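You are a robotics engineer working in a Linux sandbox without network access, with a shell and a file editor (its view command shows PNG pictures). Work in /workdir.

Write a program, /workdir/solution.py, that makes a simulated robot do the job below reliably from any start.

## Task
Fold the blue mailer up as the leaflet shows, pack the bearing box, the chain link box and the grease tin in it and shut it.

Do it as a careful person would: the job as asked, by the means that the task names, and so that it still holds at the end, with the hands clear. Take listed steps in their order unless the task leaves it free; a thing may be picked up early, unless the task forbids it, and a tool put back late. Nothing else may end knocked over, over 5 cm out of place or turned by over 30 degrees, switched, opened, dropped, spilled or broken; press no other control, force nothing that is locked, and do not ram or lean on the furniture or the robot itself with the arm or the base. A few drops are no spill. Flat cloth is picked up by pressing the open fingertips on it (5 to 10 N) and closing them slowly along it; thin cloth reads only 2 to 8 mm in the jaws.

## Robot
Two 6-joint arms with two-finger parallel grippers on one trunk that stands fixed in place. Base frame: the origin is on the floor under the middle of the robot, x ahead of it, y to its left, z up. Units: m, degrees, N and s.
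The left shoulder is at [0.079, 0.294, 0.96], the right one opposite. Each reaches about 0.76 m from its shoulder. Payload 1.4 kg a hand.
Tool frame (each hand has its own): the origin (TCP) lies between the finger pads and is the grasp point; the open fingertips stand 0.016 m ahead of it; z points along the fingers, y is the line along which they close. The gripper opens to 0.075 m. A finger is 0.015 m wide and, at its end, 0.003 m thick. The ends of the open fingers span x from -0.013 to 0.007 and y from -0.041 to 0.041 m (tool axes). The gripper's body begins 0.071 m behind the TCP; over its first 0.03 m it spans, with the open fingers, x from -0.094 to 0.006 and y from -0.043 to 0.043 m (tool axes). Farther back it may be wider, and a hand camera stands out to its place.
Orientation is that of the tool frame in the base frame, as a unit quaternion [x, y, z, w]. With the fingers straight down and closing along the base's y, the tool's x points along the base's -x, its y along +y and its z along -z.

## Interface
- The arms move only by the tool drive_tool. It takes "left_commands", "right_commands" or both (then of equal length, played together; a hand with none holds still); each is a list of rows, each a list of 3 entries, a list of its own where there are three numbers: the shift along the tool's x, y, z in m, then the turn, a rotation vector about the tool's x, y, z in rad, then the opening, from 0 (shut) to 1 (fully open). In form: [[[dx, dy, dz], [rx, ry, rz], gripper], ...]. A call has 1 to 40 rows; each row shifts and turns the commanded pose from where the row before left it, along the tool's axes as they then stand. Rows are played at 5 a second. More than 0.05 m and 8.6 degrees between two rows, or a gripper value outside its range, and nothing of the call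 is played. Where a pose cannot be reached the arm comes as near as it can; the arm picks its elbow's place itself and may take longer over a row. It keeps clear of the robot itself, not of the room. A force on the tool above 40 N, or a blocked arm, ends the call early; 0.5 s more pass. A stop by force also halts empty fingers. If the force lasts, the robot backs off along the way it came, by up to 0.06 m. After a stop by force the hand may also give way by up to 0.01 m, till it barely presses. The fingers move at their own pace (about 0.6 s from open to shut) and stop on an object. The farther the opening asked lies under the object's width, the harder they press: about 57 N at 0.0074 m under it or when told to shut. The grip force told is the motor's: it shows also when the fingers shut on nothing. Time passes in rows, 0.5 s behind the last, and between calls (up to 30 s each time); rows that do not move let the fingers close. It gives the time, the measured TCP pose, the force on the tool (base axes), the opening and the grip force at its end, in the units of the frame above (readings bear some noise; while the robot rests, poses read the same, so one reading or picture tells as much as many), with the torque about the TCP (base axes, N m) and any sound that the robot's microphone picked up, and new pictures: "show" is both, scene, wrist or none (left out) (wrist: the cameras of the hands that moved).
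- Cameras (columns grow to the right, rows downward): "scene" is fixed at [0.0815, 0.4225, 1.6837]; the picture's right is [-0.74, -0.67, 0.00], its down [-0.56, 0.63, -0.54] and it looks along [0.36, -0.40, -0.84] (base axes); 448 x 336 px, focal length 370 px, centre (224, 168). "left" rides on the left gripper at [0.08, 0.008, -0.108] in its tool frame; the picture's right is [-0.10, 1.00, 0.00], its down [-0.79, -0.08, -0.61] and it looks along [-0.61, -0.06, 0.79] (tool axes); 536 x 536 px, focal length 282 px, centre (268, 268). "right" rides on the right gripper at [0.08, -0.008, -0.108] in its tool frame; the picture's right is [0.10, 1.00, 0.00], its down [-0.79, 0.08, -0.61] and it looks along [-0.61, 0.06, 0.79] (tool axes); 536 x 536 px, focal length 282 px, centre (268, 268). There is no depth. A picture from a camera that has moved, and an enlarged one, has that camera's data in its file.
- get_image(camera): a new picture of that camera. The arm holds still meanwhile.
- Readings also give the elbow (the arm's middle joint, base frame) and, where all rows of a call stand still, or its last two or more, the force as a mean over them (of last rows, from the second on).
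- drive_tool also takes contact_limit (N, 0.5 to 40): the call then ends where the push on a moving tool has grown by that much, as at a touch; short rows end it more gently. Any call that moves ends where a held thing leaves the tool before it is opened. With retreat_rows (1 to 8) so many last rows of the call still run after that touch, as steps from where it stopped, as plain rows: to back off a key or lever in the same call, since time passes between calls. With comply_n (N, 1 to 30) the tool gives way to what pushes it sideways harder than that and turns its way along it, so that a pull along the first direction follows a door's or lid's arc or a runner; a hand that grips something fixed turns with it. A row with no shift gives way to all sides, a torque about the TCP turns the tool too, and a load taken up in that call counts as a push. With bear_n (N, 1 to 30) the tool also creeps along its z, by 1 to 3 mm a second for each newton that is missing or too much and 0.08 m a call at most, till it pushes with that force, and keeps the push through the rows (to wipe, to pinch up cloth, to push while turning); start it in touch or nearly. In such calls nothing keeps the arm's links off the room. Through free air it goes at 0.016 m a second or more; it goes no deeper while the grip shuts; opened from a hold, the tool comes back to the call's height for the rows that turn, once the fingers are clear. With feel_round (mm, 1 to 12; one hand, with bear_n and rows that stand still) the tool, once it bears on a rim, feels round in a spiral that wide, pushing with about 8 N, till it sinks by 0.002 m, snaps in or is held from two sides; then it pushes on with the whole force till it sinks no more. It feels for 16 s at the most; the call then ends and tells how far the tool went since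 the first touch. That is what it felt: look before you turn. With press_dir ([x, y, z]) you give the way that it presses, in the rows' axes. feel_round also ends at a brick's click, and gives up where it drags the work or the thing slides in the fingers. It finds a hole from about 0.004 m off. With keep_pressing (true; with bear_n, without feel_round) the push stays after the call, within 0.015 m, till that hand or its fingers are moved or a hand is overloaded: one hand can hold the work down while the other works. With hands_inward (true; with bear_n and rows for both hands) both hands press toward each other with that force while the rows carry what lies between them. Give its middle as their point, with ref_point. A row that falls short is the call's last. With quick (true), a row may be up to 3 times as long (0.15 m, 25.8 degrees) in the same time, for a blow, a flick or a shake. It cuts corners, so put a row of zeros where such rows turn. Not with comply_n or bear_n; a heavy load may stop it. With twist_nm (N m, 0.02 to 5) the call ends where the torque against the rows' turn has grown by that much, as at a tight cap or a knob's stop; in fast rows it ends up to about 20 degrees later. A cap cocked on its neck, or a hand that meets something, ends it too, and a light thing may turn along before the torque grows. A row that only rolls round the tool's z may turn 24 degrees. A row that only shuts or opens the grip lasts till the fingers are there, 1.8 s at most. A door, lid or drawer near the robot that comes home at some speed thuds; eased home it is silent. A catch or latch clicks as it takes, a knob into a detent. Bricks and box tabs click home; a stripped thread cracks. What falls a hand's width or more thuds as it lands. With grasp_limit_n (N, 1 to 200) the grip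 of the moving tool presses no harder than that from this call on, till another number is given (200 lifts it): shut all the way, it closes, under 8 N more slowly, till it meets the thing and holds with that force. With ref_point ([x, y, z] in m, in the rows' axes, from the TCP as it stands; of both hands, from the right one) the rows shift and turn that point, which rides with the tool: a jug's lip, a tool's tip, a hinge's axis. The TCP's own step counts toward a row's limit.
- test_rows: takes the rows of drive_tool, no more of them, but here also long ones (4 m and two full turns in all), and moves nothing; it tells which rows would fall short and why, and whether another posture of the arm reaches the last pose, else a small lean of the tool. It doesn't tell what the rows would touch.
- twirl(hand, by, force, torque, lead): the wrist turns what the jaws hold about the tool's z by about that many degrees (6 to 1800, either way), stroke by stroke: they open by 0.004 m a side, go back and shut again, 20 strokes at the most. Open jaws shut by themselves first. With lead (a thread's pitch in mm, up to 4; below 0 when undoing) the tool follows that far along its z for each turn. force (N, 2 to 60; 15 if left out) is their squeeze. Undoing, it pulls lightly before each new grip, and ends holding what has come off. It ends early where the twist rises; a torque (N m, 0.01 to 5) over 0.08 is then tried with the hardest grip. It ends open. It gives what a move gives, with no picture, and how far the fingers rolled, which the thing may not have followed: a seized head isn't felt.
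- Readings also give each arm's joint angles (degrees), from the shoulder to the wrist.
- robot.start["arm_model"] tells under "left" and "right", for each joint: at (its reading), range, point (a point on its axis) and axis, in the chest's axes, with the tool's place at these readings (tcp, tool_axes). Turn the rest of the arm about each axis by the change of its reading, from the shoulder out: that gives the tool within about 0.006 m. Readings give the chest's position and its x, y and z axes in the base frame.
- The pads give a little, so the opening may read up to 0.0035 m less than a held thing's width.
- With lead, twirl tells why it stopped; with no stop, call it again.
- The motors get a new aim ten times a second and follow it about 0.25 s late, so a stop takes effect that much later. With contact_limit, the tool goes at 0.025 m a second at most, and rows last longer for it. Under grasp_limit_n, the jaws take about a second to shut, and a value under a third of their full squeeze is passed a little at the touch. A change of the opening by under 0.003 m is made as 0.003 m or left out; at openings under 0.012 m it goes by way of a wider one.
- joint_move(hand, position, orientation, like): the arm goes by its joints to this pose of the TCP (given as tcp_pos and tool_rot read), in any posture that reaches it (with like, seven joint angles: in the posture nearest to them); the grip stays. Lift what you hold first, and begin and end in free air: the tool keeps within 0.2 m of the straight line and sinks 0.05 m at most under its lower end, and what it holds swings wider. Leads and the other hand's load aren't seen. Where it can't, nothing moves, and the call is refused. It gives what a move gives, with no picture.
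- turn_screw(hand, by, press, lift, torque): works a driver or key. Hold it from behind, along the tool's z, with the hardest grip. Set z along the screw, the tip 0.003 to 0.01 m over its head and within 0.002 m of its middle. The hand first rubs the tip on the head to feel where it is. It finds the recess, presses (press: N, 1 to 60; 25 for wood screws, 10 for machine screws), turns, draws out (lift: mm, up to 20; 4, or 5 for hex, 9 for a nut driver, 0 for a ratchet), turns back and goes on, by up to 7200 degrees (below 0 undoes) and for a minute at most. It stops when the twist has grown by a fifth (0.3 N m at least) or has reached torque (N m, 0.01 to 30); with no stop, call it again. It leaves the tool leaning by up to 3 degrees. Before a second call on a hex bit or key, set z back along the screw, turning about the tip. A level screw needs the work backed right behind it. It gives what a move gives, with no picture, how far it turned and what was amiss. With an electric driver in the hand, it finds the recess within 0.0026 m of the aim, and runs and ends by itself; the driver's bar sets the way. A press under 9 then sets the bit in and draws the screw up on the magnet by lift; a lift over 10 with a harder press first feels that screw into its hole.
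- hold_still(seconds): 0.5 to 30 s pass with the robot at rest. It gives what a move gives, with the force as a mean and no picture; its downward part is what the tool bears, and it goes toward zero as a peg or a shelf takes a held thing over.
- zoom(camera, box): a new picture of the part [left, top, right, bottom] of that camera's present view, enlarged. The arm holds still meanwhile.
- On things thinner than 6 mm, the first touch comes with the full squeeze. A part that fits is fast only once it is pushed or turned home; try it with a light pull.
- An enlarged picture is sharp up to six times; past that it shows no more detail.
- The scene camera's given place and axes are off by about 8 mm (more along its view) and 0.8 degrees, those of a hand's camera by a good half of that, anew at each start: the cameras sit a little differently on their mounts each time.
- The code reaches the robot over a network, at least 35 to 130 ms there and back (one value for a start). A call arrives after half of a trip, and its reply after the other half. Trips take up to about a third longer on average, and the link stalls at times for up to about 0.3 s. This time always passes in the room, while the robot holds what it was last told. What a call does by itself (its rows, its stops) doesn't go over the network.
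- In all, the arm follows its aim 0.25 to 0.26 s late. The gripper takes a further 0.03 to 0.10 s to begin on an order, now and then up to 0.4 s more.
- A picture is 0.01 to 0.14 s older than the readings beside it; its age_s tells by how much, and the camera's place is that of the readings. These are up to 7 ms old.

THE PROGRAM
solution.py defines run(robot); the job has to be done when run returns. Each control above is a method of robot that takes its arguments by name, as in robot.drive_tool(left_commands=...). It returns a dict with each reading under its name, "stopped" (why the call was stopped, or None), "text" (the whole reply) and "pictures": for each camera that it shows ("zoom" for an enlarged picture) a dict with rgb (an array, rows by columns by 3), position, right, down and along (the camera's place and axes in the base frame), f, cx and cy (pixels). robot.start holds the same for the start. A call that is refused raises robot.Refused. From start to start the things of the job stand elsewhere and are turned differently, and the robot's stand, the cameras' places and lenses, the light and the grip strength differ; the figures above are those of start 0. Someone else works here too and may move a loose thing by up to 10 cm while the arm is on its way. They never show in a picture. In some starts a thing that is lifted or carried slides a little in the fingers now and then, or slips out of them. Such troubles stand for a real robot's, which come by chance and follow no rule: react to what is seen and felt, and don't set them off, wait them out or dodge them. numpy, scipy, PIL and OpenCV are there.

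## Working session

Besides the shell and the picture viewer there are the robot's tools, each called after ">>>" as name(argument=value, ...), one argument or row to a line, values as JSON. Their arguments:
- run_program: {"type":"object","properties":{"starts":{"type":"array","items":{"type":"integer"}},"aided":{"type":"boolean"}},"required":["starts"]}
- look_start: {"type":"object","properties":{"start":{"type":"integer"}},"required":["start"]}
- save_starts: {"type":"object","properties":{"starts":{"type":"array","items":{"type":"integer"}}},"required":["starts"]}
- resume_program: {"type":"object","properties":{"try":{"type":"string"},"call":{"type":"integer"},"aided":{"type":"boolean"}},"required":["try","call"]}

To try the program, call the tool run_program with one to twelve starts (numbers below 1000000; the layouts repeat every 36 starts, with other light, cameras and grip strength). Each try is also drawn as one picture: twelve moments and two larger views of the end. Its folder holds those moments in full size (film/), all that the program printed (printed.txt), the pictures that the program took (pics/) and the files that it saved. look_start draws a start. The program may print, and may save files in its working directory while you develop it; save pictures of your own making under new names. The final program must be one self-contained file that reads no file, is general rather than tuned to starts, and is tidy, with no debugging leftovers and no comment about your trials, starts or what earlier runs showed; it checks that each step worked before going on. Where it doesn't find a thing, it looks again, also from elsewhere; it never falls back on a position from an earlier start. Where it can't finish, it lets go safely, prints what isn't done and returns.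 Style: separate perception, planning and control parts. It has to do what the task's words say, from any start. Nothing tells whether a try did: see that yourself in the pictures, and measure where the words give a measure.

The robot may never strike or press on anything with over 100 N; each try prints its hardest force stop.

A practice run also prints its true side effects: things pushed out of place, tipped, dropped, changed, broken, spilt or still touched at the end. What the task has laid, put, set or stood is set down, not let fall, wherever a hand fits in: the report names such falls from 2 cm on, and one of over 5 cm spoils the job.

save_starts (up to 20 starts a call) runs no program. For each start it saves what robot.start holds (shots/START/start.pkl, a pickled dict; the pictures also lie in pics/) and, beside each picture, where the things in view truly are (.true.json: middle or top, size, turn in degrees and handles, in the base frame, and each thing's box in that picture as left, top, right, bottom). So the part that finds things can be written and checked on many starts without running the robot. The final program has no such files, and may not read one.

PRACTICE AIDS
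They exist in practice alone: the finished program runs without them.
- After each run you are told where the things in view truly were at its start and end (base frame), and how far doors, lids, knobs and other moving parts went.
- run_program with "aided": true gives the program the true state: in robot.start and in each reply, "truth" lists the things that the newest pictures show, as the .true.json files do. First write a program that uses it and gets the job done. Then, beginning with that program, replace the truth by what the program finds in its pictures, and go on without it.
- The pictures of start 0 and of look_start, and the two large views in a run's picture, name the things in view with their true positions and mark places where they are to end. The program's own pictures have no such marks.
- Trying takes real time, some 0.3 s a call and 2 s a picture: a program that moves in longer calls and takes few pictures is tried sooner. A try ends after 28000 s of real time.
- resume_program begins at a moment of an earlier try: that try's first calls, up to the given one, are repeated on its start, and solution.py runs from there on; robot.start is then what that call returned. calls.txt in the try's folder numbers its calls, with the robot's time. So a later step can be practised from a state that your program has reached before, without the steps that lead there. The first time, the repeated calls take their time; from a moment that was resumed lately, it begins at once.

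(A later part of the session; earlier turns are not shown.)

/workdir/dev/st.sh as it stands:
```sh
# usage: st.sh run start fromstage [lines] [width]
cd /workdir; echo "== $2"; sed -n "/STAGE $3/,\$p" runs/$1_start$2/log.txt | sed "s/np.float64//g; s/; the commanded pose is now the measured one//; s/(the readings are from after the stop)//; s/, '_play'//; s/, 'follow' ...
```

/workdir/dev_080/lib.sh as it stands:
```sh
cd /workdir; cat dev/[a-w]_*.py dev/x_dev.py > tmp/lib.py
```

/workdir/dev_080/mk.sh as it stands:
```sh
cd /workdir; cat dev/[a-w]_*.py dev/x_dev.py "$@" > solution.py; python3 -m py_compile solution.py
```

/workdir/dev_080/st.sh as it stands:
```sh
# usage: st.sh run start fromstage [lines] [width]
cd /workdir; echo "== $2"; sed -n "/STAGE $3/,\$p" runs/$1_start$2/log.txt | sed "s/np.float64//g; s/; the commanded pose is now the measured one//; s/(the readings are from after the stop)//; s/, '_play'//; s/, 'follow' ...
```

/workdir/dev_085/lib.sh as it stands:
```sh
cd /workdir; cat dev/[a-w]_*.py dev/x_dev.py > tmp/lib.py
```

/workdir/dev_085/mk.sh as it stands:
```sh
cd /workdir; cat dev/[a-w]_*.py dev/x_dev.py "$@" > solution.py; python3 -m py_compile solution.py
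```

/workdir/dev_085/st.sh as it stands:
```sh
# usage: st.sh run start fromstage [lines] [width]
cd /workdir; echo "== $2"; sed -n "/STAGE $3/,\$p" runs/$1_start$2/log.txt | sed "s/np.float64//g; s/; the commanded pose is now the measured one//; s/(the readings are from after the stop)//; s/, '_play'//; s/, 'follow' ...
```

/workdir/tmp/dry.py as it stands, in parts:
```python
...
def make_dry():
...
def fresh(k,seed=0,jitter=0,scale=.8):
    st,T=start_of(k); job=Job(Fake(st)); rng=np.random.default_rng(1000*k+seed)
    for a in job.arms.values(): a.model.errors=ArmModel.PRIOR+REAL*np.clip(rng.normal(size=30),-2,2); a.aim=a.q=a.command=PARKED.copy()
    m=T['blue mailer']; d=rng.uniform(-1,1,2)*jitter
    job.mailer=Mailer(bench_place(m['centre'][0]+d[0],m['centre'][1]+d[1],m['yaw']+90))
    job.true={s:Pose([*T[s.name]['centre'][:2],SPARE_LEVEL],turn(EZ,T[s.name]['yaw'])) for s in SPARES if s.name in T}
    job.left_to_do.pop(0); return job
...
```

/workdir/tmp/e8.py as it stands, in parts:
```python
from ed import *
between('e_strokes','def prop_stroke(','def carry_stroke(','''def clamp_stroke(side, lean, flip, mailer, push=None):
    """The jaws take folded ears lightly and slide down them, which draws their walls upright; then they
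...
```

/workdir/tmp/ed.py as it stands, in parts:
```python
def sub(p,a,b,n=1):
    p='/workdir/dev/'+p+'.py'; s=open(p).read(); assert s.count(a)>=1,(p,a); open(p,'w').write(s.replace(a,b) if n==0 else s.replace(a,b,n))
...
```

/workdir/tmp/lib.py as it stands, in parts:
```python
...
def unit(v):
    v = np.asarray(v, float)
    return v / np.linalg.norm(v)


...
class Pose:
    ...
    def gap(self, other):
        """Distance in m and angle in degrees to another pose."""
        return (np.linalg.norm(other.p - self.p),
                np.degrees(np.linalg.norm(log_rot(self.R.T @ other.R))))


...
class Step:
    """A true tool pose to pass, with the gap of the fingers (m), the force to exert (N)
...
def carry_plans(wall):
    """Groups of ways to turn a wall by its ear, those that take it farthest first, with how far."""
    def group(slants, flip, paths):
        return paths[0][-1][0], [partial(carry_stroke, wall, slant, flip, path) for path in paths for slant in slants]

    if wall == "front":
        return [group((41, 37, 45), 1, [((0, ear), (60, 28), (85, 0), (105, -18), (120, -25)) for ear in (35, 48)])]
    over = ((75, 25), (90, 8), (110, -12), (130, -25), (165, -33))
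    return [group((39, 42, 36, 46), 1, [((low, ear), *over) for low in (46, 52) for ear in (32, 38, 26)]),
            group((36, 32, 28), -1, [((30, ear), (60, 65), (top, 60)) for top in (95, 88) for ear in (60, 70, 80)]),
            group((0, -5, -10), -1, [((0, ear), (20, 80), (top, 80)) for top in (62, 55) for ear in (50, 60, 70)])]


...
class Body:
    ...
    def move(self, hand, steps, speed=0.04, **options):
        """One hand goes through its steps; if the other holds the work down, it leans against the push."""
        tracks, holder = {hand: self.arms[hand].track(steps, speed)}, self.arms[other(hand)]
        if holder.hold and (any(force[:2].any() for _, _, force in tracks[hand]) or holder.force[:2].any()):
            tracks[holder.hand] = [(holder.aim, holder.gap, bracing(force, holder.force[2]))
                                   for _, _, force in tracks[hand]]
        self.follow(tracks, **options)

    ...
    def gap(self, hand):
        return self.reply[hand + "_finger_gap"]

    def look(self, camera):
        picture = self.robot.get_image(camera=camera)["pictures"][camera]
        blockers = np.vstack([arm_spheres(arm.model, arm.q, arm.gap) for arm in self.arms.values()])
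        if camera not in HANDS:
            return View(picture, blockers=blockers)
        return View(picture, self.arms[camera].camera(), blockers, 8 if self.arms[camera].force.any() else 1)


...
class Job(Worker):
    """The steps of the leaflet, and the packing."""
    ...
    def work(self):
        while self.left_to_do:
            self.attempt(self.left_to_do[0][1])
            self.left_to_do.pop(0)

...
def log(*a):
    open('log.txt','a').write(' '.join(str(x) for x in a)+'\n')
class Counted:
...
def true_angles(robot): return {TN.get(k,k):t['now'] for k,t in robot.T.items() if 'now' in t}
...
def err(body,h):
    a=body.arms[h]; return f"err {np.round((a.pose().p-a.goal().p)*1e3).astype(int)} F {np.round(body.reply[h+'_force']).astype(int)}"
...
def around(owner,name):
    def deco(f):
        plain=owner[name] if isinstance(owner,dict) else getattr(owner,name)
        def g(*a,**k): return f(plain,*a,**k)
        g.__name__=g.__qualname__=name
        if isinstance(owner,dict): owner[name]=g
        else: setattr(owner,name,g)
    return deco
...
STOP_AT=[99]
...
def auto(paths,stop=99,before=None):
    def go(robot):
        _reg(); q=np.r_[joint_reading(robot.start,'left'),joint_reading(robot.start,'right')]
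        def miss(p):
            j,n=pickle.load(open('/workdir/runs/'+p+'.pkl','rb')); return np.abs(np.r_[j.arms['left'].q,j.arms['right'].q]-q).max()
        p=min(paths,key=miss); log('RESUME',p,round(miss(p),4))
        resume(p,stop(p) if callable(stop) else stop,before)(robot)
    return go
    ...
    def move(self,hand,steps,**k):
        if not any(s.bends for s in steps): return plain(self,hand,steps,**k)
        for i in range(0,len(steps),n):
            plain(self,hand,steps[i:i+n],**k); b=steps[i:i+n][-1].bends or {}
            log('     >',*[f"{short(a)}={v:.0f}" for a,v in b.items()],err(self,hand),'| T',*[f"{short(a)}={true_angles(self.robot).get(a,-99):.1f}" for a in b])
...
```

```bash
cd /workdir && cat dev/b_model.py && grep -n "STAGE" 085_start10/printed.txt 2>/dev/null | head -20; ls -d */ | tr '\n' ' ' | cut -c1-600
```

```text
# =============================================================================
# The mailer: its own frame has the origin on the middle of the floor's upper
# face, x toward the lid, y to the left and z up.
# =============================================================================

CARD = 0.003
HALF_DEPTH, HALF_WIDTH, WALL = 0.0564, 0.0933, 0.0628


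def in_outline(outline, point):
    return cv2.pointPolygonTest((outline[:, :2] / MM).astype("f4"),
                                (float(point[0] / MM), float(point[1] / MM)), False) >= 0


def outline_samples(outline, spacing):
    """Points along an outline and the outward normals there."""
    for a, b in zip(outline, np.roll(outline, -1, 0)):
        length = np.linalg.norm(b - a)
        if length < 0.006:
            continue
        along = (b - a) / length
        normal = np.cross(along, EZ)
        if in_outline(outline, (a + b) / 2 + normal * 0.5 * MM):
            normal = -normal
        for s in np.linspace(0.002, length - 0.002, max(2, int(length / spacing))):
            yield a + along * s, normal


class Panel:
    """A flat piece of the blank, hinged to its parent; a positive angle folds it up."""

    def __init__(self, parent, hinge, axis, outline):
        self.parent = parent
        self.hinge = np.r_[np.array(hinge) * MM, -CARD / 2]
        self.axis = np.r_[axis, 0.0]
        self.outline = np.c_[np.array(outline, float) * MM, np.zeros(len(outline))]
        hull = ConvexHull(self.outline[:, :2])
        self.side_middles = np.c_[hull.points[hull.simplices].mean(1), np.zeros(len(hull.simplices))]
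        hull = hull.equations
        self.normals = np.vstack([EZ, -EZ, np.c_[hull[:, :2], np.zeros(len(hull))]])
        self.offsets = np.r_[0, CARD, -hull[:, 2]]
        low, high = self.outline.min(0), self.outline.max(0)
        grid = np.mgrid[low[0]:high[0]:0.006, low[1]:high[1]:0.006].reshape(2, -1).T
        self.cloud = np.array([np.r_[p, 0] for p in grid if self.covers(p)]
                              + [p for p, _ in outline_samples(self.outline, 0.005)]) - EZ * CARD / 2

    def covers(self, point):
        return in_outline(self.outline, point)


def _mirrored(points):
    return [(x, -y) for x, y in points]


def _both_sides(half):
    return half + _mirrored(half)[::-1]


def _blank():
    panels = {
        "floor": Panel(None, (0, 0), (1, 0), _both_sides([(-56.4, 93.3), (56.4, 93.3)])),
        "front": Panel("floor", (-56.4, 0), (0, 1), _both_sides(
            [(-108.6, 3), (-111, 8.5), (-119, 11.4), (-119, 90), (-56.4, 90)])),
        "back": Panel("floor", (56.4, 0), (0, -1), _both_sides([(56.4, 90), (119.3, 90)])),
        "lid": Panel("back", (119.3, 0), (0, -1), _both_sides([(119.3, 82.3), (228.6, 82.3)])),
        "tuck": Panel("lid", (228.6, 0), (0, -1), _both_sides(
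            [(228.6, 77.3), (265, 77.3), (273, 75.6), (280, 71), (284.4, 64), (286, 56)])),
    }
    ear = [(59.5, 89.9), (59.5, 138.3), (64, 142.4), (101, 142.4), (115.2, 117), (117, 89.9)]
    sides = [
        ("ear_back", "back", (88, 89.9), ear),
        ("ear_front", "front", (-88, 89.9), [(-x, y) for x, y in ear]),
        ("outer", "floor", (0, 93.3), [(-56.4, 93.3), (-57.8, 98), (-57.8, 156.3),
                                       (57.8, 156.3), (57.8, 98), (56.4, 93.3)]),
        ("top", "outer", (0, 156.3), [(-53.7, 156.3), (-53.7, 163), (53.7, 163), (53.7, 156.3)]),
        ("inner", "top", (0, 163), [(-53.7, 163), (-50.5, 223.8), (50.5, 223.8), (53.7, 163)]),
        ("wing", "lid", (174, 81.6), [(122, 81.6), (123, 89), (127, 99.3), (136, 112.7),
                                      (149.7, 124.5), (168.5, 135.9), (203.4, 135.9), (222, 81.6)]),
    ]
    for side in (1, -1):
        for name, parent, (x, y), outline in sides:
            panels[sided(name, side)] = Panel(
                parent if parent in panels else sided(parent, side), (x, side * y), (side, 0),
                outline if side > 0 else _mirrored(outline))
    return panels


def sided(name, side):
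    return name + ("_left" if side > 0 else "_right")


PANELS = _blank()
SLOTS = [np.array([(sx * x, sy * y, 0) for x, y in ((18, 84.6), (41.6, 84.6), (41.6, 89), (18, 89))]) * MM
         for sx in (1, -1) for sy in (1, -1)]


def crease_of(name):
    """The narrow top of a side wall bends as much as the inner wall does, so they share one angle."""
    return name.replace("top", "inner")


CREASES = [name for name in PANELS if name != "floor" and crease_of(name) == name]


def lineage(name):
    """The creases between the panel and the floor."""
    return [] if name == "floor" else [crease_of(name)] + lineage(PANELS[name].parent)


def carried_by(crease):
    """The panels that move when this crease bends."""
    return [name for name in PANELS if crease in lineage(name)]


def _joined(name, point, normal):
    """Whether the panel goes on into another one at this point of its outline."""
    return any(panel.covers(point + normal * 0.0015) for other, panel in PANELS.items()
               if panel.parent == name or other == PANELS[name].parent)


def _edges(name):
    """Points on the panel's cut edges and on the outside of its creases, and the edges' directions there."""
    samples = [(p - EZ * depth, np.cross(n, EZ)) for p, n in outline_samples(PANELS[name].outline, 0.005)
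               for depth in ((CARD,) if _joined(name, p, n) else (0, CARD))
               if not (abs(p[1]) > 0.22 and 0.016 < abs(p[0]) < 0.044)
               and not (name == "front" and abs(p[1]) < 0.013 and p[0] < -0.1)]
    return np.array([p for p, _ in samples]), np.array([along for _, along in samples])


EDGES = {name: _edges(name) for name in PANELS}
BLUE_FACES = {name: np.array([True, True] + [_joined(name, *side) for side in zip(panel.side_middles, panel.normals[2:])])
              for name, panel in PANELS.items()}


class Mailer:
    """Where the mailer stands, and how far each crease is bent, in degrees."""

    def __init__(self, pose, angles=None):
        self.pose, self.angles = pose, {name: (angles or {}).get(name, 0.0) for name in CREASES}
        self.panels = {"floor": pose}
        for name, panel in list(PANELS.items())[1:]:
            self.panels[name] = self.panels[panel.parent] @ about(panel.hinge, panel.axis, self.angles[crease_of(name)])

    def bent(self, angles):
        return Mailer(self.pose, self.angles | angles)

    def placed(self, pose):
        return Mailer(pose, self.angles)

    def is_rolled(self, side):
        return bool(self.angles[sided("inner", side)] > 80)

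    def opening(self):
        """How many degrees the lid stands above its shut position."""
        return 180 - self.angles["back"] - self.angles["lid"]

    def crease(self, name):
        """A point on the panel's hinge and the hinge's axis, in the base frame."""
        return self.panels[name] @ PANELS[name].hinge, self.panels[name].R @ PANELS[name].axis

    def cloud(self, without=()):
        return np.vstack([self.panels[name] @ panel.cloud for name, panel in PANELS.items() if name not in without])

    def cast(self, origin, rays):
        """How far along each ray the card lies, and whether it shows a blue face there."""
        depth, blue = np.full(len(rays), np.inf), np.zeros(len(rays), bool)
        for name, panel in PANELS.items():
            pose = self.panels[name]
            closing = rays @ pose.R @ panel.normals.T + 1e-12
            crossing = (panel.offsets - panel.normals @ (pose.inverse() @ origin)) / closing
            entry = np.where(closing < 0, crossing, -np.inf)
            near = entry.max(1)
            hit = (near > 0) & (near < np.minimum(depth, np.where(closing > 0, crossing, np.inf).min(1)))
            depth[hit], blue[hit] = near[hit], BLUE_FACES[name][entry[hit].argmax(1)]
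        return depth, blue


def _flat_rim():
    rim = [(p, -n) for slot in SLOTS for p, n in outline_samples(slot, 0.005)]
    for panel in PANELS.values():
        for p, n in outline_samples(panel.outline, 0.005):
            at_tab = abs(p[1]) > 0.22 and 0.016 < abs(p[0]) < 0.044
            if not at_tab and not any(q.covers(p + n * 0.004) for q in PANELS.values()):
                rim.append((p, n))
    return np.array([p for p, _ in rim]), np.array([n for _, n in rim])


FLAT_RIM = _flat_rim()


__pycache__/ dev/ dev_080/ dev_085/ pics/ runs/ shots/ start0/ tmp/ 
```

```bash
cd /workdir && grep STAGE runs/085_start10/log.txt; sh dev/st.sh 085 10 s01 42 170; cat tmp/ed.py; cat tmp/dry.py | head -80; cat tmp/q2.py
```

```text
STAGE s00 find the blank #0 t0
STAGE s01 raise the back wall #40 t91
STAGE s02 raise the front wall #110 t257
STAGE s03 fold in the left back ear #163 t396
STAGE s04 fold in the left front ear #189 t466
STAGE s05 fold in the right front ear #197 t492
STAGE s06 fold in the right back ear #211 t537
STAGE s07 raise the left side wall #240 t610
STAGE s08 raise the right side wall #275 t692
== 10
STAGE s01 raise the back wall #40 t91
plan L lift ear_back_left -0.005 0.052 6 0 -1 m17 
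plan R press right [ 0.016 -0.185 0  ] (28, 0, 0) m29 
drag [0.375 0.25 ] 14 press right [ 0.02 -0.125 0  ] (50, -25, 90) m16 press left [0.02 0.125 0  ] (0, 0, 0) m29
  see#44 [0.479 0.263] 18 s0.98/372 
      #47 M=[0.439, 0.263, 0.742] 31 t0
  see#49 [0.372 0.25 ] 12 s0.25/340 [floor]
  SEARCH [0.447 0.262] 32
  see#50 [0.438 0.262] 31 s0.93/323 [floor]
drag [0.375 0.25 ] 14 press right [ 0.02 -0.125 0  ] (40, 0, 90) m12 press left [0.02 0.125 0  ] (0, 0, 0) m29
  see#56 [0.436 0.262] 31 s0.95/447 
      #59 M=[0.377, 0.249, 0.741] 21 t0
  see#61 [0.376 0.249] 20 s0.96/385 [floor]
      #62 M=[0.382, 0.252, 0.741] 13 t0
  see#64 [0.379 0.252] 13 s0.95/378 [floor]
      #65 M=[0.377, 0.25, 0.741] 14 t0
  see#67 [0.376 0.25 ] 14 s0.94/390 [floor]
plan L lift ear_back_left -0.005 0.052 6 0 -1 m17 
plan R press right [ 0.016 -0.185 0  ] (28, 0, 0) m29 
  see#71 [0.375 0.248] 14 s0.99/205 
  see#76 [0.375 0.247] 14 s0.79/143 
      #79 ebL=104
      #80 ebL=52
  see#82 [0.375 0.248] 14 s0.97/328 ebL=52 
  see#82 [0.375 0.248] 14 s0.94/329 ebL=50(52) 
plan L NONE carry_stroke 
plan L carry back 28 -1 ((30, 80), (60, 65), (88, 60)) m7 
  see#85 [0.376 0.248] 14 s0.98/173 
      #87 ebL=81
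      #88 back=79 ebL=61 M=[0.376, 0.25, 0.745] 14 t2
      #89 back=35 ebL=71
      #90 ebL=62 M=[0.376, 0.25, 0.742] 14 t0
      #91 ebL=52
  see#93 [0.377 0.248] 14 s0.86/316 back=33 ebL=53 ebR=1 
  see#93 [0.376 0.249] 14 s0.46/377 back=13(33) ebL=21(52) ebR=3(0) [back, ebL, ebR, floor]
plan L carry back 42 1 ((46, 26), (75, 25), (90, 8), (110, -12), (130, -25), (165, -33)) m10 
plan R press right [ 0  -0.19 0 ] (40, 25, 0) m12 
  see#96 [0.376 0.248] 14 s0.97/214 
  see#101 [0.373 0.249] 14 s0.96/155 
      #103 back=43 ebL=26
      #104 ebL=-25
      #105 ebL=-28 ebR=-25 M=[0.37, 0.249, 0.742] 16 t0
def sub(p,a,b,n=1):
    p='/workdir/dev/'+p+'.py'; s=open(p).read(); assert s.count(a)>=1,(p,a); open(p,'w').write(s.replace(a,b) if n==0 else s.replace(a,b,n))
def between(p,a,b,new):
    p='/workdir/dev/'+p+'.py'; s=open(p).read(); i=s.index(a); j=s.index(b,i) if b else len(s); open(p,'w').write(s[:i]+new+s[j:])
from h import *
def _call(body,control,**k):
    body.robot.n+=1
    if control=='drive_tool': body.robot.t+=.2*len(k.get('left_commands') or k['right_commands'])+.6
    for a in body.arms.values():
        a.q=a.aim.copy()
        c=lib.body_clearance(a.chain,a.command,a.gap)
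        if c<-.002: lib.log('BODY',a.hand,round(c,3))
    return dict(stopped=None,text='')
def make_dry():
    Body._call=_call; Body.settle=lambda *a,**k:None; Arm.learn_lag=lambda *a:None; Arm.pose=Arm.goal
    def observe(job,*a,**k):
        job.rivals=[]; A=job.mailer.angles; r=job.chance.uniform
        late=A['ear_back_right']>58; h=job.arms['left'].hold; b={n:r(64,68)+3*(n=='back') if late else r(73,75.5) for n in ('front','back') if A[n]>(72 if late else 85) and not (h and h.clasps) and not job.locked and A['outer_right']<80}
        b|={n:r(40,47) for n in ('outer_left','outer_right') if A[n]==44}|{n:r(4,7) for n in ('inner_left','inner_right') if 3.5<A[n]<3.9}
        job.mailer=job.mailer.bent(b)
    Worker.observe=observe; Worker.glance=lambda *a,**k:None; Body.look=lambda b,h:h; lib.save=lambda *a:None
    for n in ('drag','slide'):
        @around(Worker,n)
        def _(plain,job,strokes,goal): plain(job,strokes,goal); r=job.chance.uniform(-1,1,3); job.mailer=job.mailer.placed(Pose(job.mailer.pose.p+[.004*r[0],.004*r[1],0],turn(EZ,1.5*r[2])@job.mailer.pose.R))
    Job.holds=lambda job,s:True; Job.TRIES=1
    lib.find_spare=lambda v,s:lib.JOB[0].true[s]
    @around(Job,'roll_side')
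    def _(plain,job,side): plain(job,side); job.body.clicks=2
    @around(Job,'lay_in')
    def _(plain,job,stroke):
        r=plain(job,stroke); s=stroke.design.args[0]; job.true[s]=job.mailer.pose@Pose(s.slot,turn(EZ,stroke.design.args[-1])); return r
REAL=np.r_[np.radians([.15,.2,.4,2.2,1.4,1.8,.15,.15,.1]),.005,.003,.003,np.zeros(18)]
def fresh(k,seed=0,jitter=0,scale=.8):
    st,T=start_of(k); job=Job(Fake(st)); rng=np.random.default_rng(1000*k+seed)
    for a in job.arms.values(): a.model.errors=ArmModel.PRIOR+REAL*np.clip(rng.normal(size=30),-2,2); a.aim=a.q=a.command=PARKED.copy()
    m=T['blue mailer']; d=rng.uniform(-1,1,2)*jitter
    job.mailer=Mailer(bench_place(m['centre'][0]+d[0],m['centre'][1]+d[1],m['yaw']+90))
    job.true={s:Pose([*T[s.name]['centre'][:2],SPARE_LEVEL],turn(EZ,T[s.name]['yaw'])) for s in SPARES if s.name in T}
    job.left_to_do.pop(0); return job
def why(job,hand,design,others=np.zeros((0,4)),thr=14,room=ROOM):
    model=job.arms[hand].model; s=design(job.mailer); q=None; gap=0; bends={}; out=[]
    for part,steps in s.parts.items():
      for k,st in enumerate(steps):
        if not st.fits: out.append(f'{part}{k}:unfit')
        q2=find_posture(model,st.pose,q)
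        if q2 is None:
            qq,miss=model.solve(st.pose,q if q is not None else np.r_[0,.6,1.5,1,1.5,0]); out.append(f'{part}{k}:IK{np.degrees(qq).round().astype(int).tolist()}'); q=qq; continue
        q=q2; gap=gap if st.gap is None else st.gap; bends=st.bends or bends
        S=arm_spheres(model,q,gap); B=job.mailer.bent(bends); n=len(HAND_SPHERES)
        best=min(((cKDTree(B.panels[nm]@p.cloud).query(S[FINGER_END:,:3])[0]-.0015-S[FINGER_END:,3]).min(),nm,int((cKDTree(B.panels[nm]@p.cloud).query(S[FINGER_END:,:3])[0]-S[FINGER_END:,3]).argmin())+FINGER_END) for nm,p in PANELS.items() if nm not in s.handled)
        nm=lambda i:str((HAND_SPHERES[i,:3]*1e3).round().astype(int).tolist()).replace(' ','') if i<n else f'link{i-n}'
        rc=room.clearance(S); rc[:FINGER_END]=3*rc[:FINGER_END]+.012
        lim=np.degrees(np.minimum(q-model.chain.limits[:,0],model.chain.limits[:,1]-q)); lim[2]=(np.degrees(q[2])-22)/1.5
        oc=sphere_distances(S,others)-Space.ARM_MARGIN
        c=[(best[0]*1e3+6,best[1]+nm(best[2])),(rc.min()*1e3+6,'room'+nm(rc.argmin())),(lim.min(),f'j{lim.argmin()}'),(body_clearance(model.chain,q+model.chain.lead(q,st.force),gap)*1e3,'body'),(oc.min()*1e3+6,'arm'+nm(oc.argmin()))]
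        out+=[f'{part}{k}:{w}={v:.0f}' for v,w in c if v<thr]
    seen=set(); out=[o for o in out if not (o.split(':')[1] in seen or seen.add(o.split(':')[1]))]
    print(show_args(design),'|',' '.join(out))
def upto(k,stage,seed=0,quiet=True):
    import os
    f=f'/workdir/tmp/st/{k}_{seed}_{stage}.pkl'
    if os.path.exists(f):
        job=pickle.load(open(f,'rb')); job.body.robot=Counted(Fake({})); job.left_to_do=job.steps()[stage:]; lib.JOB[:]=[job]
        for d in ('spares','tray','true'): setattr(job,d,{[s for s in SPARES if s.name==x.name][0]:v for x,v in getattr(job,d).items()})
        return job
    job=fresh(k,seed); lib.log=(lambda *a:None) if quiet else print; lib.STOP_AT[0]=stage
    try: job.work()
    except SystemExit: pass
    lib.log=print; lib.STOP_AT[0]=99
    r,l=job.body.robot,job.left_to_do; job.body.robot=job.left_to_do=None; os.makedirs('/workdir/tmp/st',exist_ok=True); pickle.dump(job,open(f,'wb')); job.body.robot,job.left_to_do=r,l
    return job
from dry import *
make_dry()
job=upto(int(sys.argv[1]),3); lib.log=print; lib.STOP_AT[0]=11
try: job.work()
except (SystemExit,JobFailed): pass
```

```bash
cd /workdir && sh dev/st.sh 085 10 s01 100 150 | sed -n '42,100p'; cp -r dev dev_089
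```

```text
      #104 ebL=-25
      #105 ebL=-28 ebR=-25 M=[0.37, 0.249, 0.742] 16 t0
      #106 back=87 ebL=8 ebR=-10
      #107 back=80
  see#110 [0.371 0.248] 16 s0.93/283 back=80 ebL=7 ebR=-9 
  see#110 [0.371 0.247] 16 s0.64/322 back=43(80) ebL=47(6) ebR=-1(-10) [back, ebL]
STAGE s02 raise the front wall #110 t257
plan L lift ear_front_left 0.005 0.052 6 0 -1 m17 
plan R press right [-0.016 -0.185 0  ] (15, 0, 0) m23 
drag [0.435 0.248] -5 press right [ 0  -0.185 0  ] (15, 0, 0) m17 press left [0  0.185 0  ] (15, -80, 90) m24
  see#115 [0.371 0.247] 15 s0.99/238 
      #118 M=[0.421, 0.252, 0.742] 0 t0
  see#120 [0.422 0.25 ] -1 s0.99/167 [floor]
      #121 M=[0.429, 0.251, 0.742] -3 t0
  see#123 [0.429 0.249] -3 s0.94/150 back=77(80) [floor]
plan L lift ear_front_left 0.005 0.052 6 0 -1 m17 
plan R press right [-0.016 -0.185 0  ] (15, 0, 0) m23 
  see#127 [0.427 0.248] -3 s0.98/186 back=76(80) 
  see#131 [0.428 0.248] -3 s0.97/68 back=76(80) 
      #134 efL=101
      #135 efL=51
  see#137 [0.426 0.248] -3 s0.97/303 back=75(80) efL=51 
  see#137 [0.426 0.248] -3 s0.97/303 back=75(80) efL=51 
plan L carry front 37 1 ((0, 48), (60, 28), (85, 0), (105, -18), (120, -25)) m3 
  see#140 [0.427 0.248] -3 s0.93/259 back=75(80) 
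      #142 efL=48
      #143 efL=-5 front=87
      #144 efL=-25 front=117
      #145 efL=24 front=62
      #146 efL=10
      #147 efL=6
  see#149 [0.43  0.248] -4 s0.92/219 front=60 back=76(80) efL=6 efR=1 
  see#149 [0.43  0.248] -4 s0.49/298 front=0(61) back=76(80) efL=26(6) efR=1 [front, efL, efR, floor]
plan L tip_over front -0.03 0.063 168 8 1 m22 
plan R press right [ 0  -0.19 0 ] (40, 25, 0) m12 
  see#152 [0.43  0.248] -4 s0.92/177 back=76(80) 
      #155 back=76
  see#156 [0.43  0.247] -4 s0.98/94 
      #158 efL=-6 efR=-6 front=140
      #159 efR=-1 front=74
  see#161 [0.431 0.248] -4 s0.93/176 front=74 efL=4(-6) efR=-1 [efL]
  see#161 [0.431 0.248] -4 s0.92/175 front=74 efL=4(-6) efR=1(-1) [efL, efR]
  see#161 [0.431 0.248] -4 s0.92/177 front=74 efL=39(-6) efR=-1 [efL]
  see#163 [0.43  0.248] -4 s0.94/432 front=74 efL=-5 efR=-1 
  see#163 [0.43  0.248] -4 s0.94/433 front=74 efL=-5 efR=-1 
  see#163 [0.43  0.248] -4 s0.94/432 front=74 efL=-5 efR=-1 
STAGE s03 fold in the left back ear #163 t396
plan L push ear_back_left -0.012 0.044 140 0.03 0.004 z[-0 -0.5 -0.9] z[ 0.3 -0.6 -0.7] m16 
plan R press right [ 0  -0.19 0 ] (15, 0, 0) m29 
drag [0.368 0.248] 4 press right [ 0  -0.185 0  ] (15, 0, 0) m20 press left [0  0.185 0  ] (0, 0, 0) m29
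  see#168 [0.431 0.249] -4 s0.90/278 
      #171 M=[0.377, 0.248, 0.742] 2 t0
  see#173 [0.376 0.246] 3 s0.84/170 [floor]
      #174 M=[0.372, 0.25, 0.742] 3 t0
  see#176 [0.372 0.247] 4 s0.82/171 [floor]
plan L push ear_back_left -0.012 0.044 140 0.03 0.004 z[-0 -0.5 -0.9] z[ 0.1 -0.8 -0.6] m13 
plan R press right [ 0  -0.19 0 ] (15, 0, 0) m29 
  see#180 [0.372 0.248] 2 s0.93/163 
  see#184 [0.371 0.248] 3 s0.97/89 
```

```bash
cd /workdir && python3 - <<'E'
import sys; sys.path.insert(0,'tmp')
from ed import *
sub('e_strokes',"over = ((75, 25), (90, 8), (110, -12), (130, -25), (165, -33))","over = ((75, 25), (90, 8), (110, -12), (130, -25), (150, -40), (168, -60))")
E
cat > dev/z1.py <<'E'
@around(Worker,'play')
def _(plain,job,hand,stroke,*parts):
    kind=stroke.design.func.__name__
    top=max([v for s in stroke.parts.get('work',[]) for k,v in (s.bends or {}).items() if k in ('front','back')] or [0])
    if kind not in ('carry_stroke','tip_over_stroke') or top<160: return plain(job,hand,stroke,*parts)
    wall=stroke.design.args[0]; keys=[wall,'ear_%s_left'%wall,'ear_%s_right'%wall,'lid']
    def show(tag):
        T=true_angles(job.body.robot); log('     >',tag,err(job.body,hand),'gap %.1f'%(job.body.gap(hand)*1e3),'| T',*['%.0f'%T.get(k,-99) for k in keys]); return T
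    for name in stroke.parts:
        steps=stroke.parts[name]
        if name!='work':
            plain(job,hand,stroke,name); show(name); continue
        for chunk in (steps[:-4],steps[-4:-2],steps[-2:]):
            s=copy(stroke); s.parts={name:chunk}; plain(job,hand,s,name); show('work %s'%[round(v) for v in chunk[-1].bends.values()])
        last=steps[-1]
        for f in (8,11,14,17,20):
            job.body.move(hand,[Step(last.pose,force=f*unit(last.force))]*2,rest=2,grasp_limit_n=25)
            job.body.look(hand); T=show('F%d'%f)
            if T[wall]>=165: break
        job.body.move(hand,[Step(last.pose,force=k*f*unit(last.force)) for k in (.7,.4)],rest=0,grasp_limit_n=25)
Job.TRIES=1; run=auto(['085_start10/s01'],stop=3)
E
sh dev/mk.sh dev/z1.py; sh dev/lib.sh; cd tmp; rm -rf st; cat > q5.py <<'E'
from dry import *
make_dry()
job=fresh(int(sys.argv[1])); lib.log=print; lib.STOP_AT[0]=3
try: job.work()
except (SystemExit,JobFailed): pass
E
(python3 q5.py 10 | cut -c1-170 | grep -v drag &  python3 q5.py 11 | cut -c1-170| grep -v drag > /tmp/o11; wait; cat /tmp/o11)
```

```text
STAGE s01 raise the back wall #0 t0
plan L lift ear_back_left ear_back_left -0.005 0.052 0 111 ((40, 6), (75, 0)) 0 -1 m17 
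plan R press right [ 0.016 -0.185 0  ] (15, 0, 0) m16 
plan L lift ear_back_left ear_back_left -0.005 0.052 0 111 ((40, 6), (75, 0)) 0 -1 m17 
plan R press right [ 0.016 -0.185 0  ] (15, 0, 0) m18 
plan L NONE carry_stroke 
plan L NONE carry_stroke 
plan L carry back 0 -1 ((0, 50), (20, 80), (55, 80)) m16 
plan L NONE carry_stroke 
plan L carry back 36 -1 ((30, 60), (60, 65), (95, 60)) m12 
plan R press right [ 0  -0.19 0 ] (28, 0, 0) m28 
plan L carry back 46 1 ((46, 26), (75, 25), (90, 8), (110, -12), (130, -25), (150, -40), (168, -60)) m13 
plan R press right [ 0  -0.19 0 ] (40, 25, 0) m12 
STAGE s02 raise the front wall #47 t154
plan L lift ear_front_left ear_front_left 0.005 0.052 0 111 ((40, 6), (75, 0)) 0 -1 m17 
plan R press right [-0.016 -0.185 0  ] (15, 0, 0) m28 
plan L lift ear_front_left ear_front_left 0.005 0.052 0 111 ((40, 6), (75, 0)) 0 -1 m17 
plan R press right [-0.016 -0.185 0  ] (15, 0, 0) m26 
plan L carry front 45 1 ((0, 35), (60, 28), (85, 0), (105, -18), (120, -25)) m15 
plan L tip_over front -0.03 0.063 168 8 1 m22 
plan R press right [ 0  -0.19 0 ] (40, 25, 0) m12 
STAGE s03 fold in the left back ear #80 t266
STAGE s01 raise the back wall #0 t0
plan L lift ear_back_left ear_back_left -0.005 0.052 0 111 ((40, 6), (75, 0)) 0 -1 m17 
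plan R press right [ 0.016 -0.185 0  ] (28, 0, 0) m29 
plan L lift ear_back_left ear_back_left -0.005 0.052 0 111 ((40, 6), (75, 0)) 0 -1 m17 
plan R press right [ 0.016 -0.185 0  ] (28, 0, 0) m29 
plan L NONE carry_stroke 
plan L NONE carry_stroke 
plan L carry back 0 -1 ((0, 50), (20, 80), (55, 80)) m16 
plan L NONE carry_stroke 
plan L carry back 36 -1 ((30, 60), (60, 65), (95, 60)) m12 
plan L carry back 46 1 ((52, 26), (75, 25), (90, 8), (110, -12), (130, -25), (150, -40), (168, -60)) m12 
plan R press right [ 0  -0.19 0 ] (40, 25, 0) m12 
STAGE s02 raise the front wall #44 t143
plan L lift ear_front_left ear_front_left 0.005 0.052 0 111 ((40, 6), (75, 0)) 0 -1 m17 
plan R press right [-0.016 -0.185 0  ] (15, 0, 0) m23 
plan L lift ear_front_left ear_front_left 0.005 0.052 0 111 ((40, 6), (75, 0)) 0 -1 m17 
plan R press right [-0.016 -0.185 0  ] (15, 0, 0) m21 
plan L carry front 45 1 ((0, 35), (60, 28), (85, 0), (105, -18), (120, -25)) m7 
plan L tip_over front -0.03 0.063 168 8 1 m22 
plan R press right [ 0  -0.19 0 ] (40, 25, 0) m12 
STAGE s03 fold in the left back ear #77 t255
```

>>> resume_program(
  try="085_start10",
  call=40,
  aided=true,
)

```text
start 10: the program ran to its end; ended at 457 s after 160 calls; force stops 0; side effects: spares mailer right inner is still touched; picture: runs/090_start10/film.png
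truly, at the start (base frame, m): blue mailer middle [0.481, 0.265, 0.741], turned -72.0 degrees; bearing box middle [0.403, -0.22, 0.752], turned 160.0 degrees; blue mailer inside top [0.485, 0.267, 0.743], turned -72.0 degrees; chain link box middle [0.433, -0.152, 0.752], turned 153.0 degrees; grease tin middle [0.462, -0.087, 0.753], turned 156.0 degrees; blue mailer front wall middle [0.397, 0.239, 0.741], turned to 0.0 degrees (shut 90.0, open 0.0); blue mailer right front ear middle [0.434, 0.129, 0.741], turned to -0.0 degrees (shut 90.0, open 0.0); spares tray middle [0.433, -0.152, 0.745], turned 156.0 degrees; blue mailer left front ear middle [0.363, 0.348, 0.741], turned to -0.0 degrees (shut 90.0, open 0.0); blue mailer right outer wall middle [0.519, 0.146, 0.741], turned to -0.0 degrees (shut 90.0, open 0.0); blue mailer left outer wall middle [0.442, 0.384, 0.741], turned to -0.0 degrees (shut 90.0, open 0.0); blue mailer right wall top middle [0.53, 0.113, 0.741], turned to 0.0 degrees (shut 90.0, open 0.0); blue mailer left wall top middle [0.432, 0.418, 0.741], turned to 0.0 degrees (shut 90.0, open 0.0); blue mailer right inner wall middle [0.54, 0.081, 0.741], turned to 0.0 degrees (shut 90.0, open 0.0); blue mailer back wall middle [0.565, 0.293, 0.741], turned to -0.0 degrees (shut 90.0, open 0.0); blue mailer left inner wall middle [0.421, 0.45, 0.741], turned to 0.0 degrees (shut 90.0, open 0.0)
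truly, at the end (base frame, m): blue mailer middle [0.436, 0.251, 0.742], turned -94.0 degrees; bearing box middle [0.403, -0.22, 0.752], turned 160.0 degrees; blue mailer inside top [0.44, 0.251, 0.743], turned -94.0 degrees; chain link box middle [0.433, -0.152, 0.752], turned 153.0 degrees; grease tin middle [0.462, -0.087, 0.753], turned 156.0 degrees; blue mailer right inner wall middle [0.421, 0.058, 0.741], turned to 0.2 degrees (shut 90.0, open 0.0); blue mailer right wall top middle [0.424, 0.092, 0.741], turned to -0.2 degrees (shut 90.0, open 0.0); blue mailer right outer wall middle [0.426, 0.127, 0.742], turned to 0.0 degrees (shut 90.0, open 0.0); blue mailer right front ear middle [0.358, 0.147, 0.773], turned to -38.4 degrees (shut 90.0, open 0.0); blue mailer right back ear middle [0.498, 0.134, 0.771], turned to -27.7 degrees (shut 90.0, open 0.0); blue mailer front wall middle [0.382, 0.255, 0.773], turned to 94.3 degrees (shut 90.0, open 0.0); blue mailer right lid wing middle [0.494, 0.141, 0.859], turned to -0.1 degrees (shut 90.0, open 0.0); blue mailer lid middle [0.502, 0.246, 0.859], turned to 0.1 degrees (shut 90.0, open 0.0); blue mailer back wall middle [0.495, 0.247, 0.773], turned to 85.2 degrees (shut 90.0, open 0.0); blue mailer tuck flap middle [0.508, 0.246, 0.941], turned to -0.0 degrees (shut 90.0, open 0.0); spares tray middle [0.433, -0.152, 0.745], turned 156.0 degrees
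truly, parts that move: blue mailer front wall turns from 90 (shut) to 0 (open) degrees: 0 at the start, 0 to 162.1 on the way, 94.3 at the end; blue mailer right front ear turns from 90 (shut) to 0 (open) degrees: -0 at the start, -76.1 to 1.5 on the way, -38.4 at the end; blue mailer left front ear turns from 90 (shut) to 0 (open) degrees: -0 at the start, -76.5 to 100.2 on the way, -27.6 at the end; blue mailer right outer wall turns from 90 (shut) to 0 (open) degrees: -0 at the start, -3.5 to 2.3 on the way, 0 at the end; blue mailer left outer wall turns from 90 (shut) to 0 (open) degrees: -0 at the start, -0 to 1.1 on the way, -0 at the end; blue mailer right wall top turns from 90 (shut) to 0 (open) degrees: 0 at the start, -0.3 to 1.1 on the way, -0.2 at the end; blue mailer left wall top turns from 90 (shut) to 0 (open) degrees: 0 at the start, -0.1 to 0.1 on the way, -0.1 at the end; blue mailer right inner wall turns from 90 (shut) to 0 (open) degrees: 0 at the start, 0 to 1.7 on the way, 0.2 at the end
```

```bash
cd /workdir; sh dev/st.sh 090 10 s01 200 150 | grep -v 'see#\|^plan R\|drag\|^ *#' ; sh dev/st.sh 090 10 s01 200 150 | grep 'see#' | tail -12
```

```text
== 10
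STAGE s01 raise the back wall #40 t91
plan L lift ear_back_left ear_back_left -0.005 0.052 0 111 ((40, 6), (75, 0)) 0 -1 m17 
  SEARCH [0.447 0.262] 32
plan L lift ear_back_left ear_back_left -0.005 0.052 0 111 ((40, 6), (75, 0)) 0 -1 m17 
plan L NONE carry_stroke 
plan L carry back 28 -1 ((30, 80), (60, 65), (88, 60)) m6 
plan L carry back 42 1 ((46, 26), (75, 25), (90, 8), (110, -12), (130, -25), (150, -40), (168, -60)) m10 
     > approach err [1 1 1] F [-2 -1  1] gap 43.4 | T 33 52 0 0
     > grasp err [-1  2  0] F [-2 -1  0] gap 2.2 | T 43 26 0 0
     > work [137, -30] err [ 1  2 -2] F [2 2 0] gap 2.4 | T 43 -30 -1 0
     > work [152, -43] err [2 4 1] F [3 2 4] gap 2.8 | T 43 -42 -18 0
     > work [168, -60] err [7 6 6] F [4 2 6] gap 4.2 | T 43 -57 -40 0
     > F8 err [5 6 5] F [2 1 9] gap 4.2 | T 43 -58 -48 0
     > F11 err [4 6 4] F [ 3  1 10] gap 4.2 | T 43 -58 -50 0
     > F14 err [4 6 4] F [ 1  1 14] gap 4.2 | T 43 -57 -50 0
     > F17 err [3 6 3] F [ 0  0 14] gap 4.2 | T 43 -57 -51 0
     > F20 err [2 6 2] F [ 1  1 16] gap 4.2 | T 43 -57 -52 0
     > back err [-5  3 -4] F [-1  3  1] gap 2.4 | T 88 8 -28 0
     > release err [-4  2 -4] F [ 1  2 -1] gap 24.4 | T 87 -2 -28 0
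     > leave err [ 0  0 -1] F [ 0  0 -1] gap 24.4 | T 87 -2 -28 0
STAGE s02 raise the front wall #124 t277
plan L lift ear_front_left ear_front_left 0.005 0.052 0 111 ((40, 6), (75, 0)) 0 -1 m17 
plan L lift ear_front_left ear_front_left 0.005 0.052 0 111 ((40, 6), (75, 0)) 0 -1 m17 
plan L carry front 37 1 ((0, 48), (60, 28), (85, 0), (105, -18), (120, -25)) m7 
plan L tip_over front -0.03 0.063 168 8 1 m22 
     > approach err [-1 -2  0] F [ 0 -1  1] gap 0.0 | T 60 6 1 0
     > work [135] err [-7  2 -2] F [-6  0  4] gap 0.0 | T 128 1 1 0
     > work [151] err [-12   1   3] F [-8  0  8] gap 0.0 | T 138 -3 -3 0
     > work [168] err [-15   1  13] F [-8 -1 17] gap 0.0 | T 142 -11 -10 0
     > F8 err [-14   1  10] F [-7 -2 20] gap 0.0 | T 147 -23 -21 0
     > F11 err [-13   1   9] F [-7 -2 19] gap 0.0 | T 150 -32 -29 0
     > F14 err [-12   0   7] F [-7 -1 21] gap 0.0 | T 152 -42 -39 0
     > F17 err [-10   0   4] F [-6 -1 22] gap 0.0 | T 158 -59 -58 0
     > F20 err [-9  0  0] F [-6 -2 23] gap 0.0 | T 162 -75 -75 0
     > leave err [ 0  3 -2] F [ 1  0 -2] gap 0.0 | T 94 -28 -38 0
STAGE s03 fold in the left back ear #200 t457
  see#174 [0.434 0.249] -5 s0.93/182 
  see#178 [0.435 0.25 ] -4 s0.97/99 
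  see#196 [0.434 0.251] -5 s0.95/245 front=94 efL=4(-28) efR=0(-38) [efL, efR]
  see#196 [0.433 0.251] -5 s0.94/174 front=77(94) efL=4(-28) efR=1(-38) [efL, efR]
  see#196 [0.434 0.251] -5 s0.95/245 front=94 efL=6(-28) efR=0(-38) [efL, efR]
  see#198 [0.435 0.25 ] -5 s0.90/561 front=94 efL=-27 efR=-0(-38) [efR]
  see#198 [0.435 0.25 ] -5 s0.89/399 front=75(94) efL=-2(-28) efR=2(-38) [efL]
  see#198 [0.435 0.25 ] -5 s0.90/561 front=94 efL=-27 efR=-2(-38) [efR]
  see#200 [0.435 0.249] -5 s0.88/793 front=94 efL=-28 efR=-1(-38) [efR]
  see#200 [0.434 0.249] -4 s0.87/536 front=73(94) efL=-21(-28) efR=-1(-38) [efR]
  see#200 [0.435 0.249] -4 s0.88/788 front=94 efL=-27 efR=-2(-38) [efR]
  see#200 [0.435 0.249] -4 s0.88/788 front=94 efL=-28 efR=-2(-38) [efR]
```

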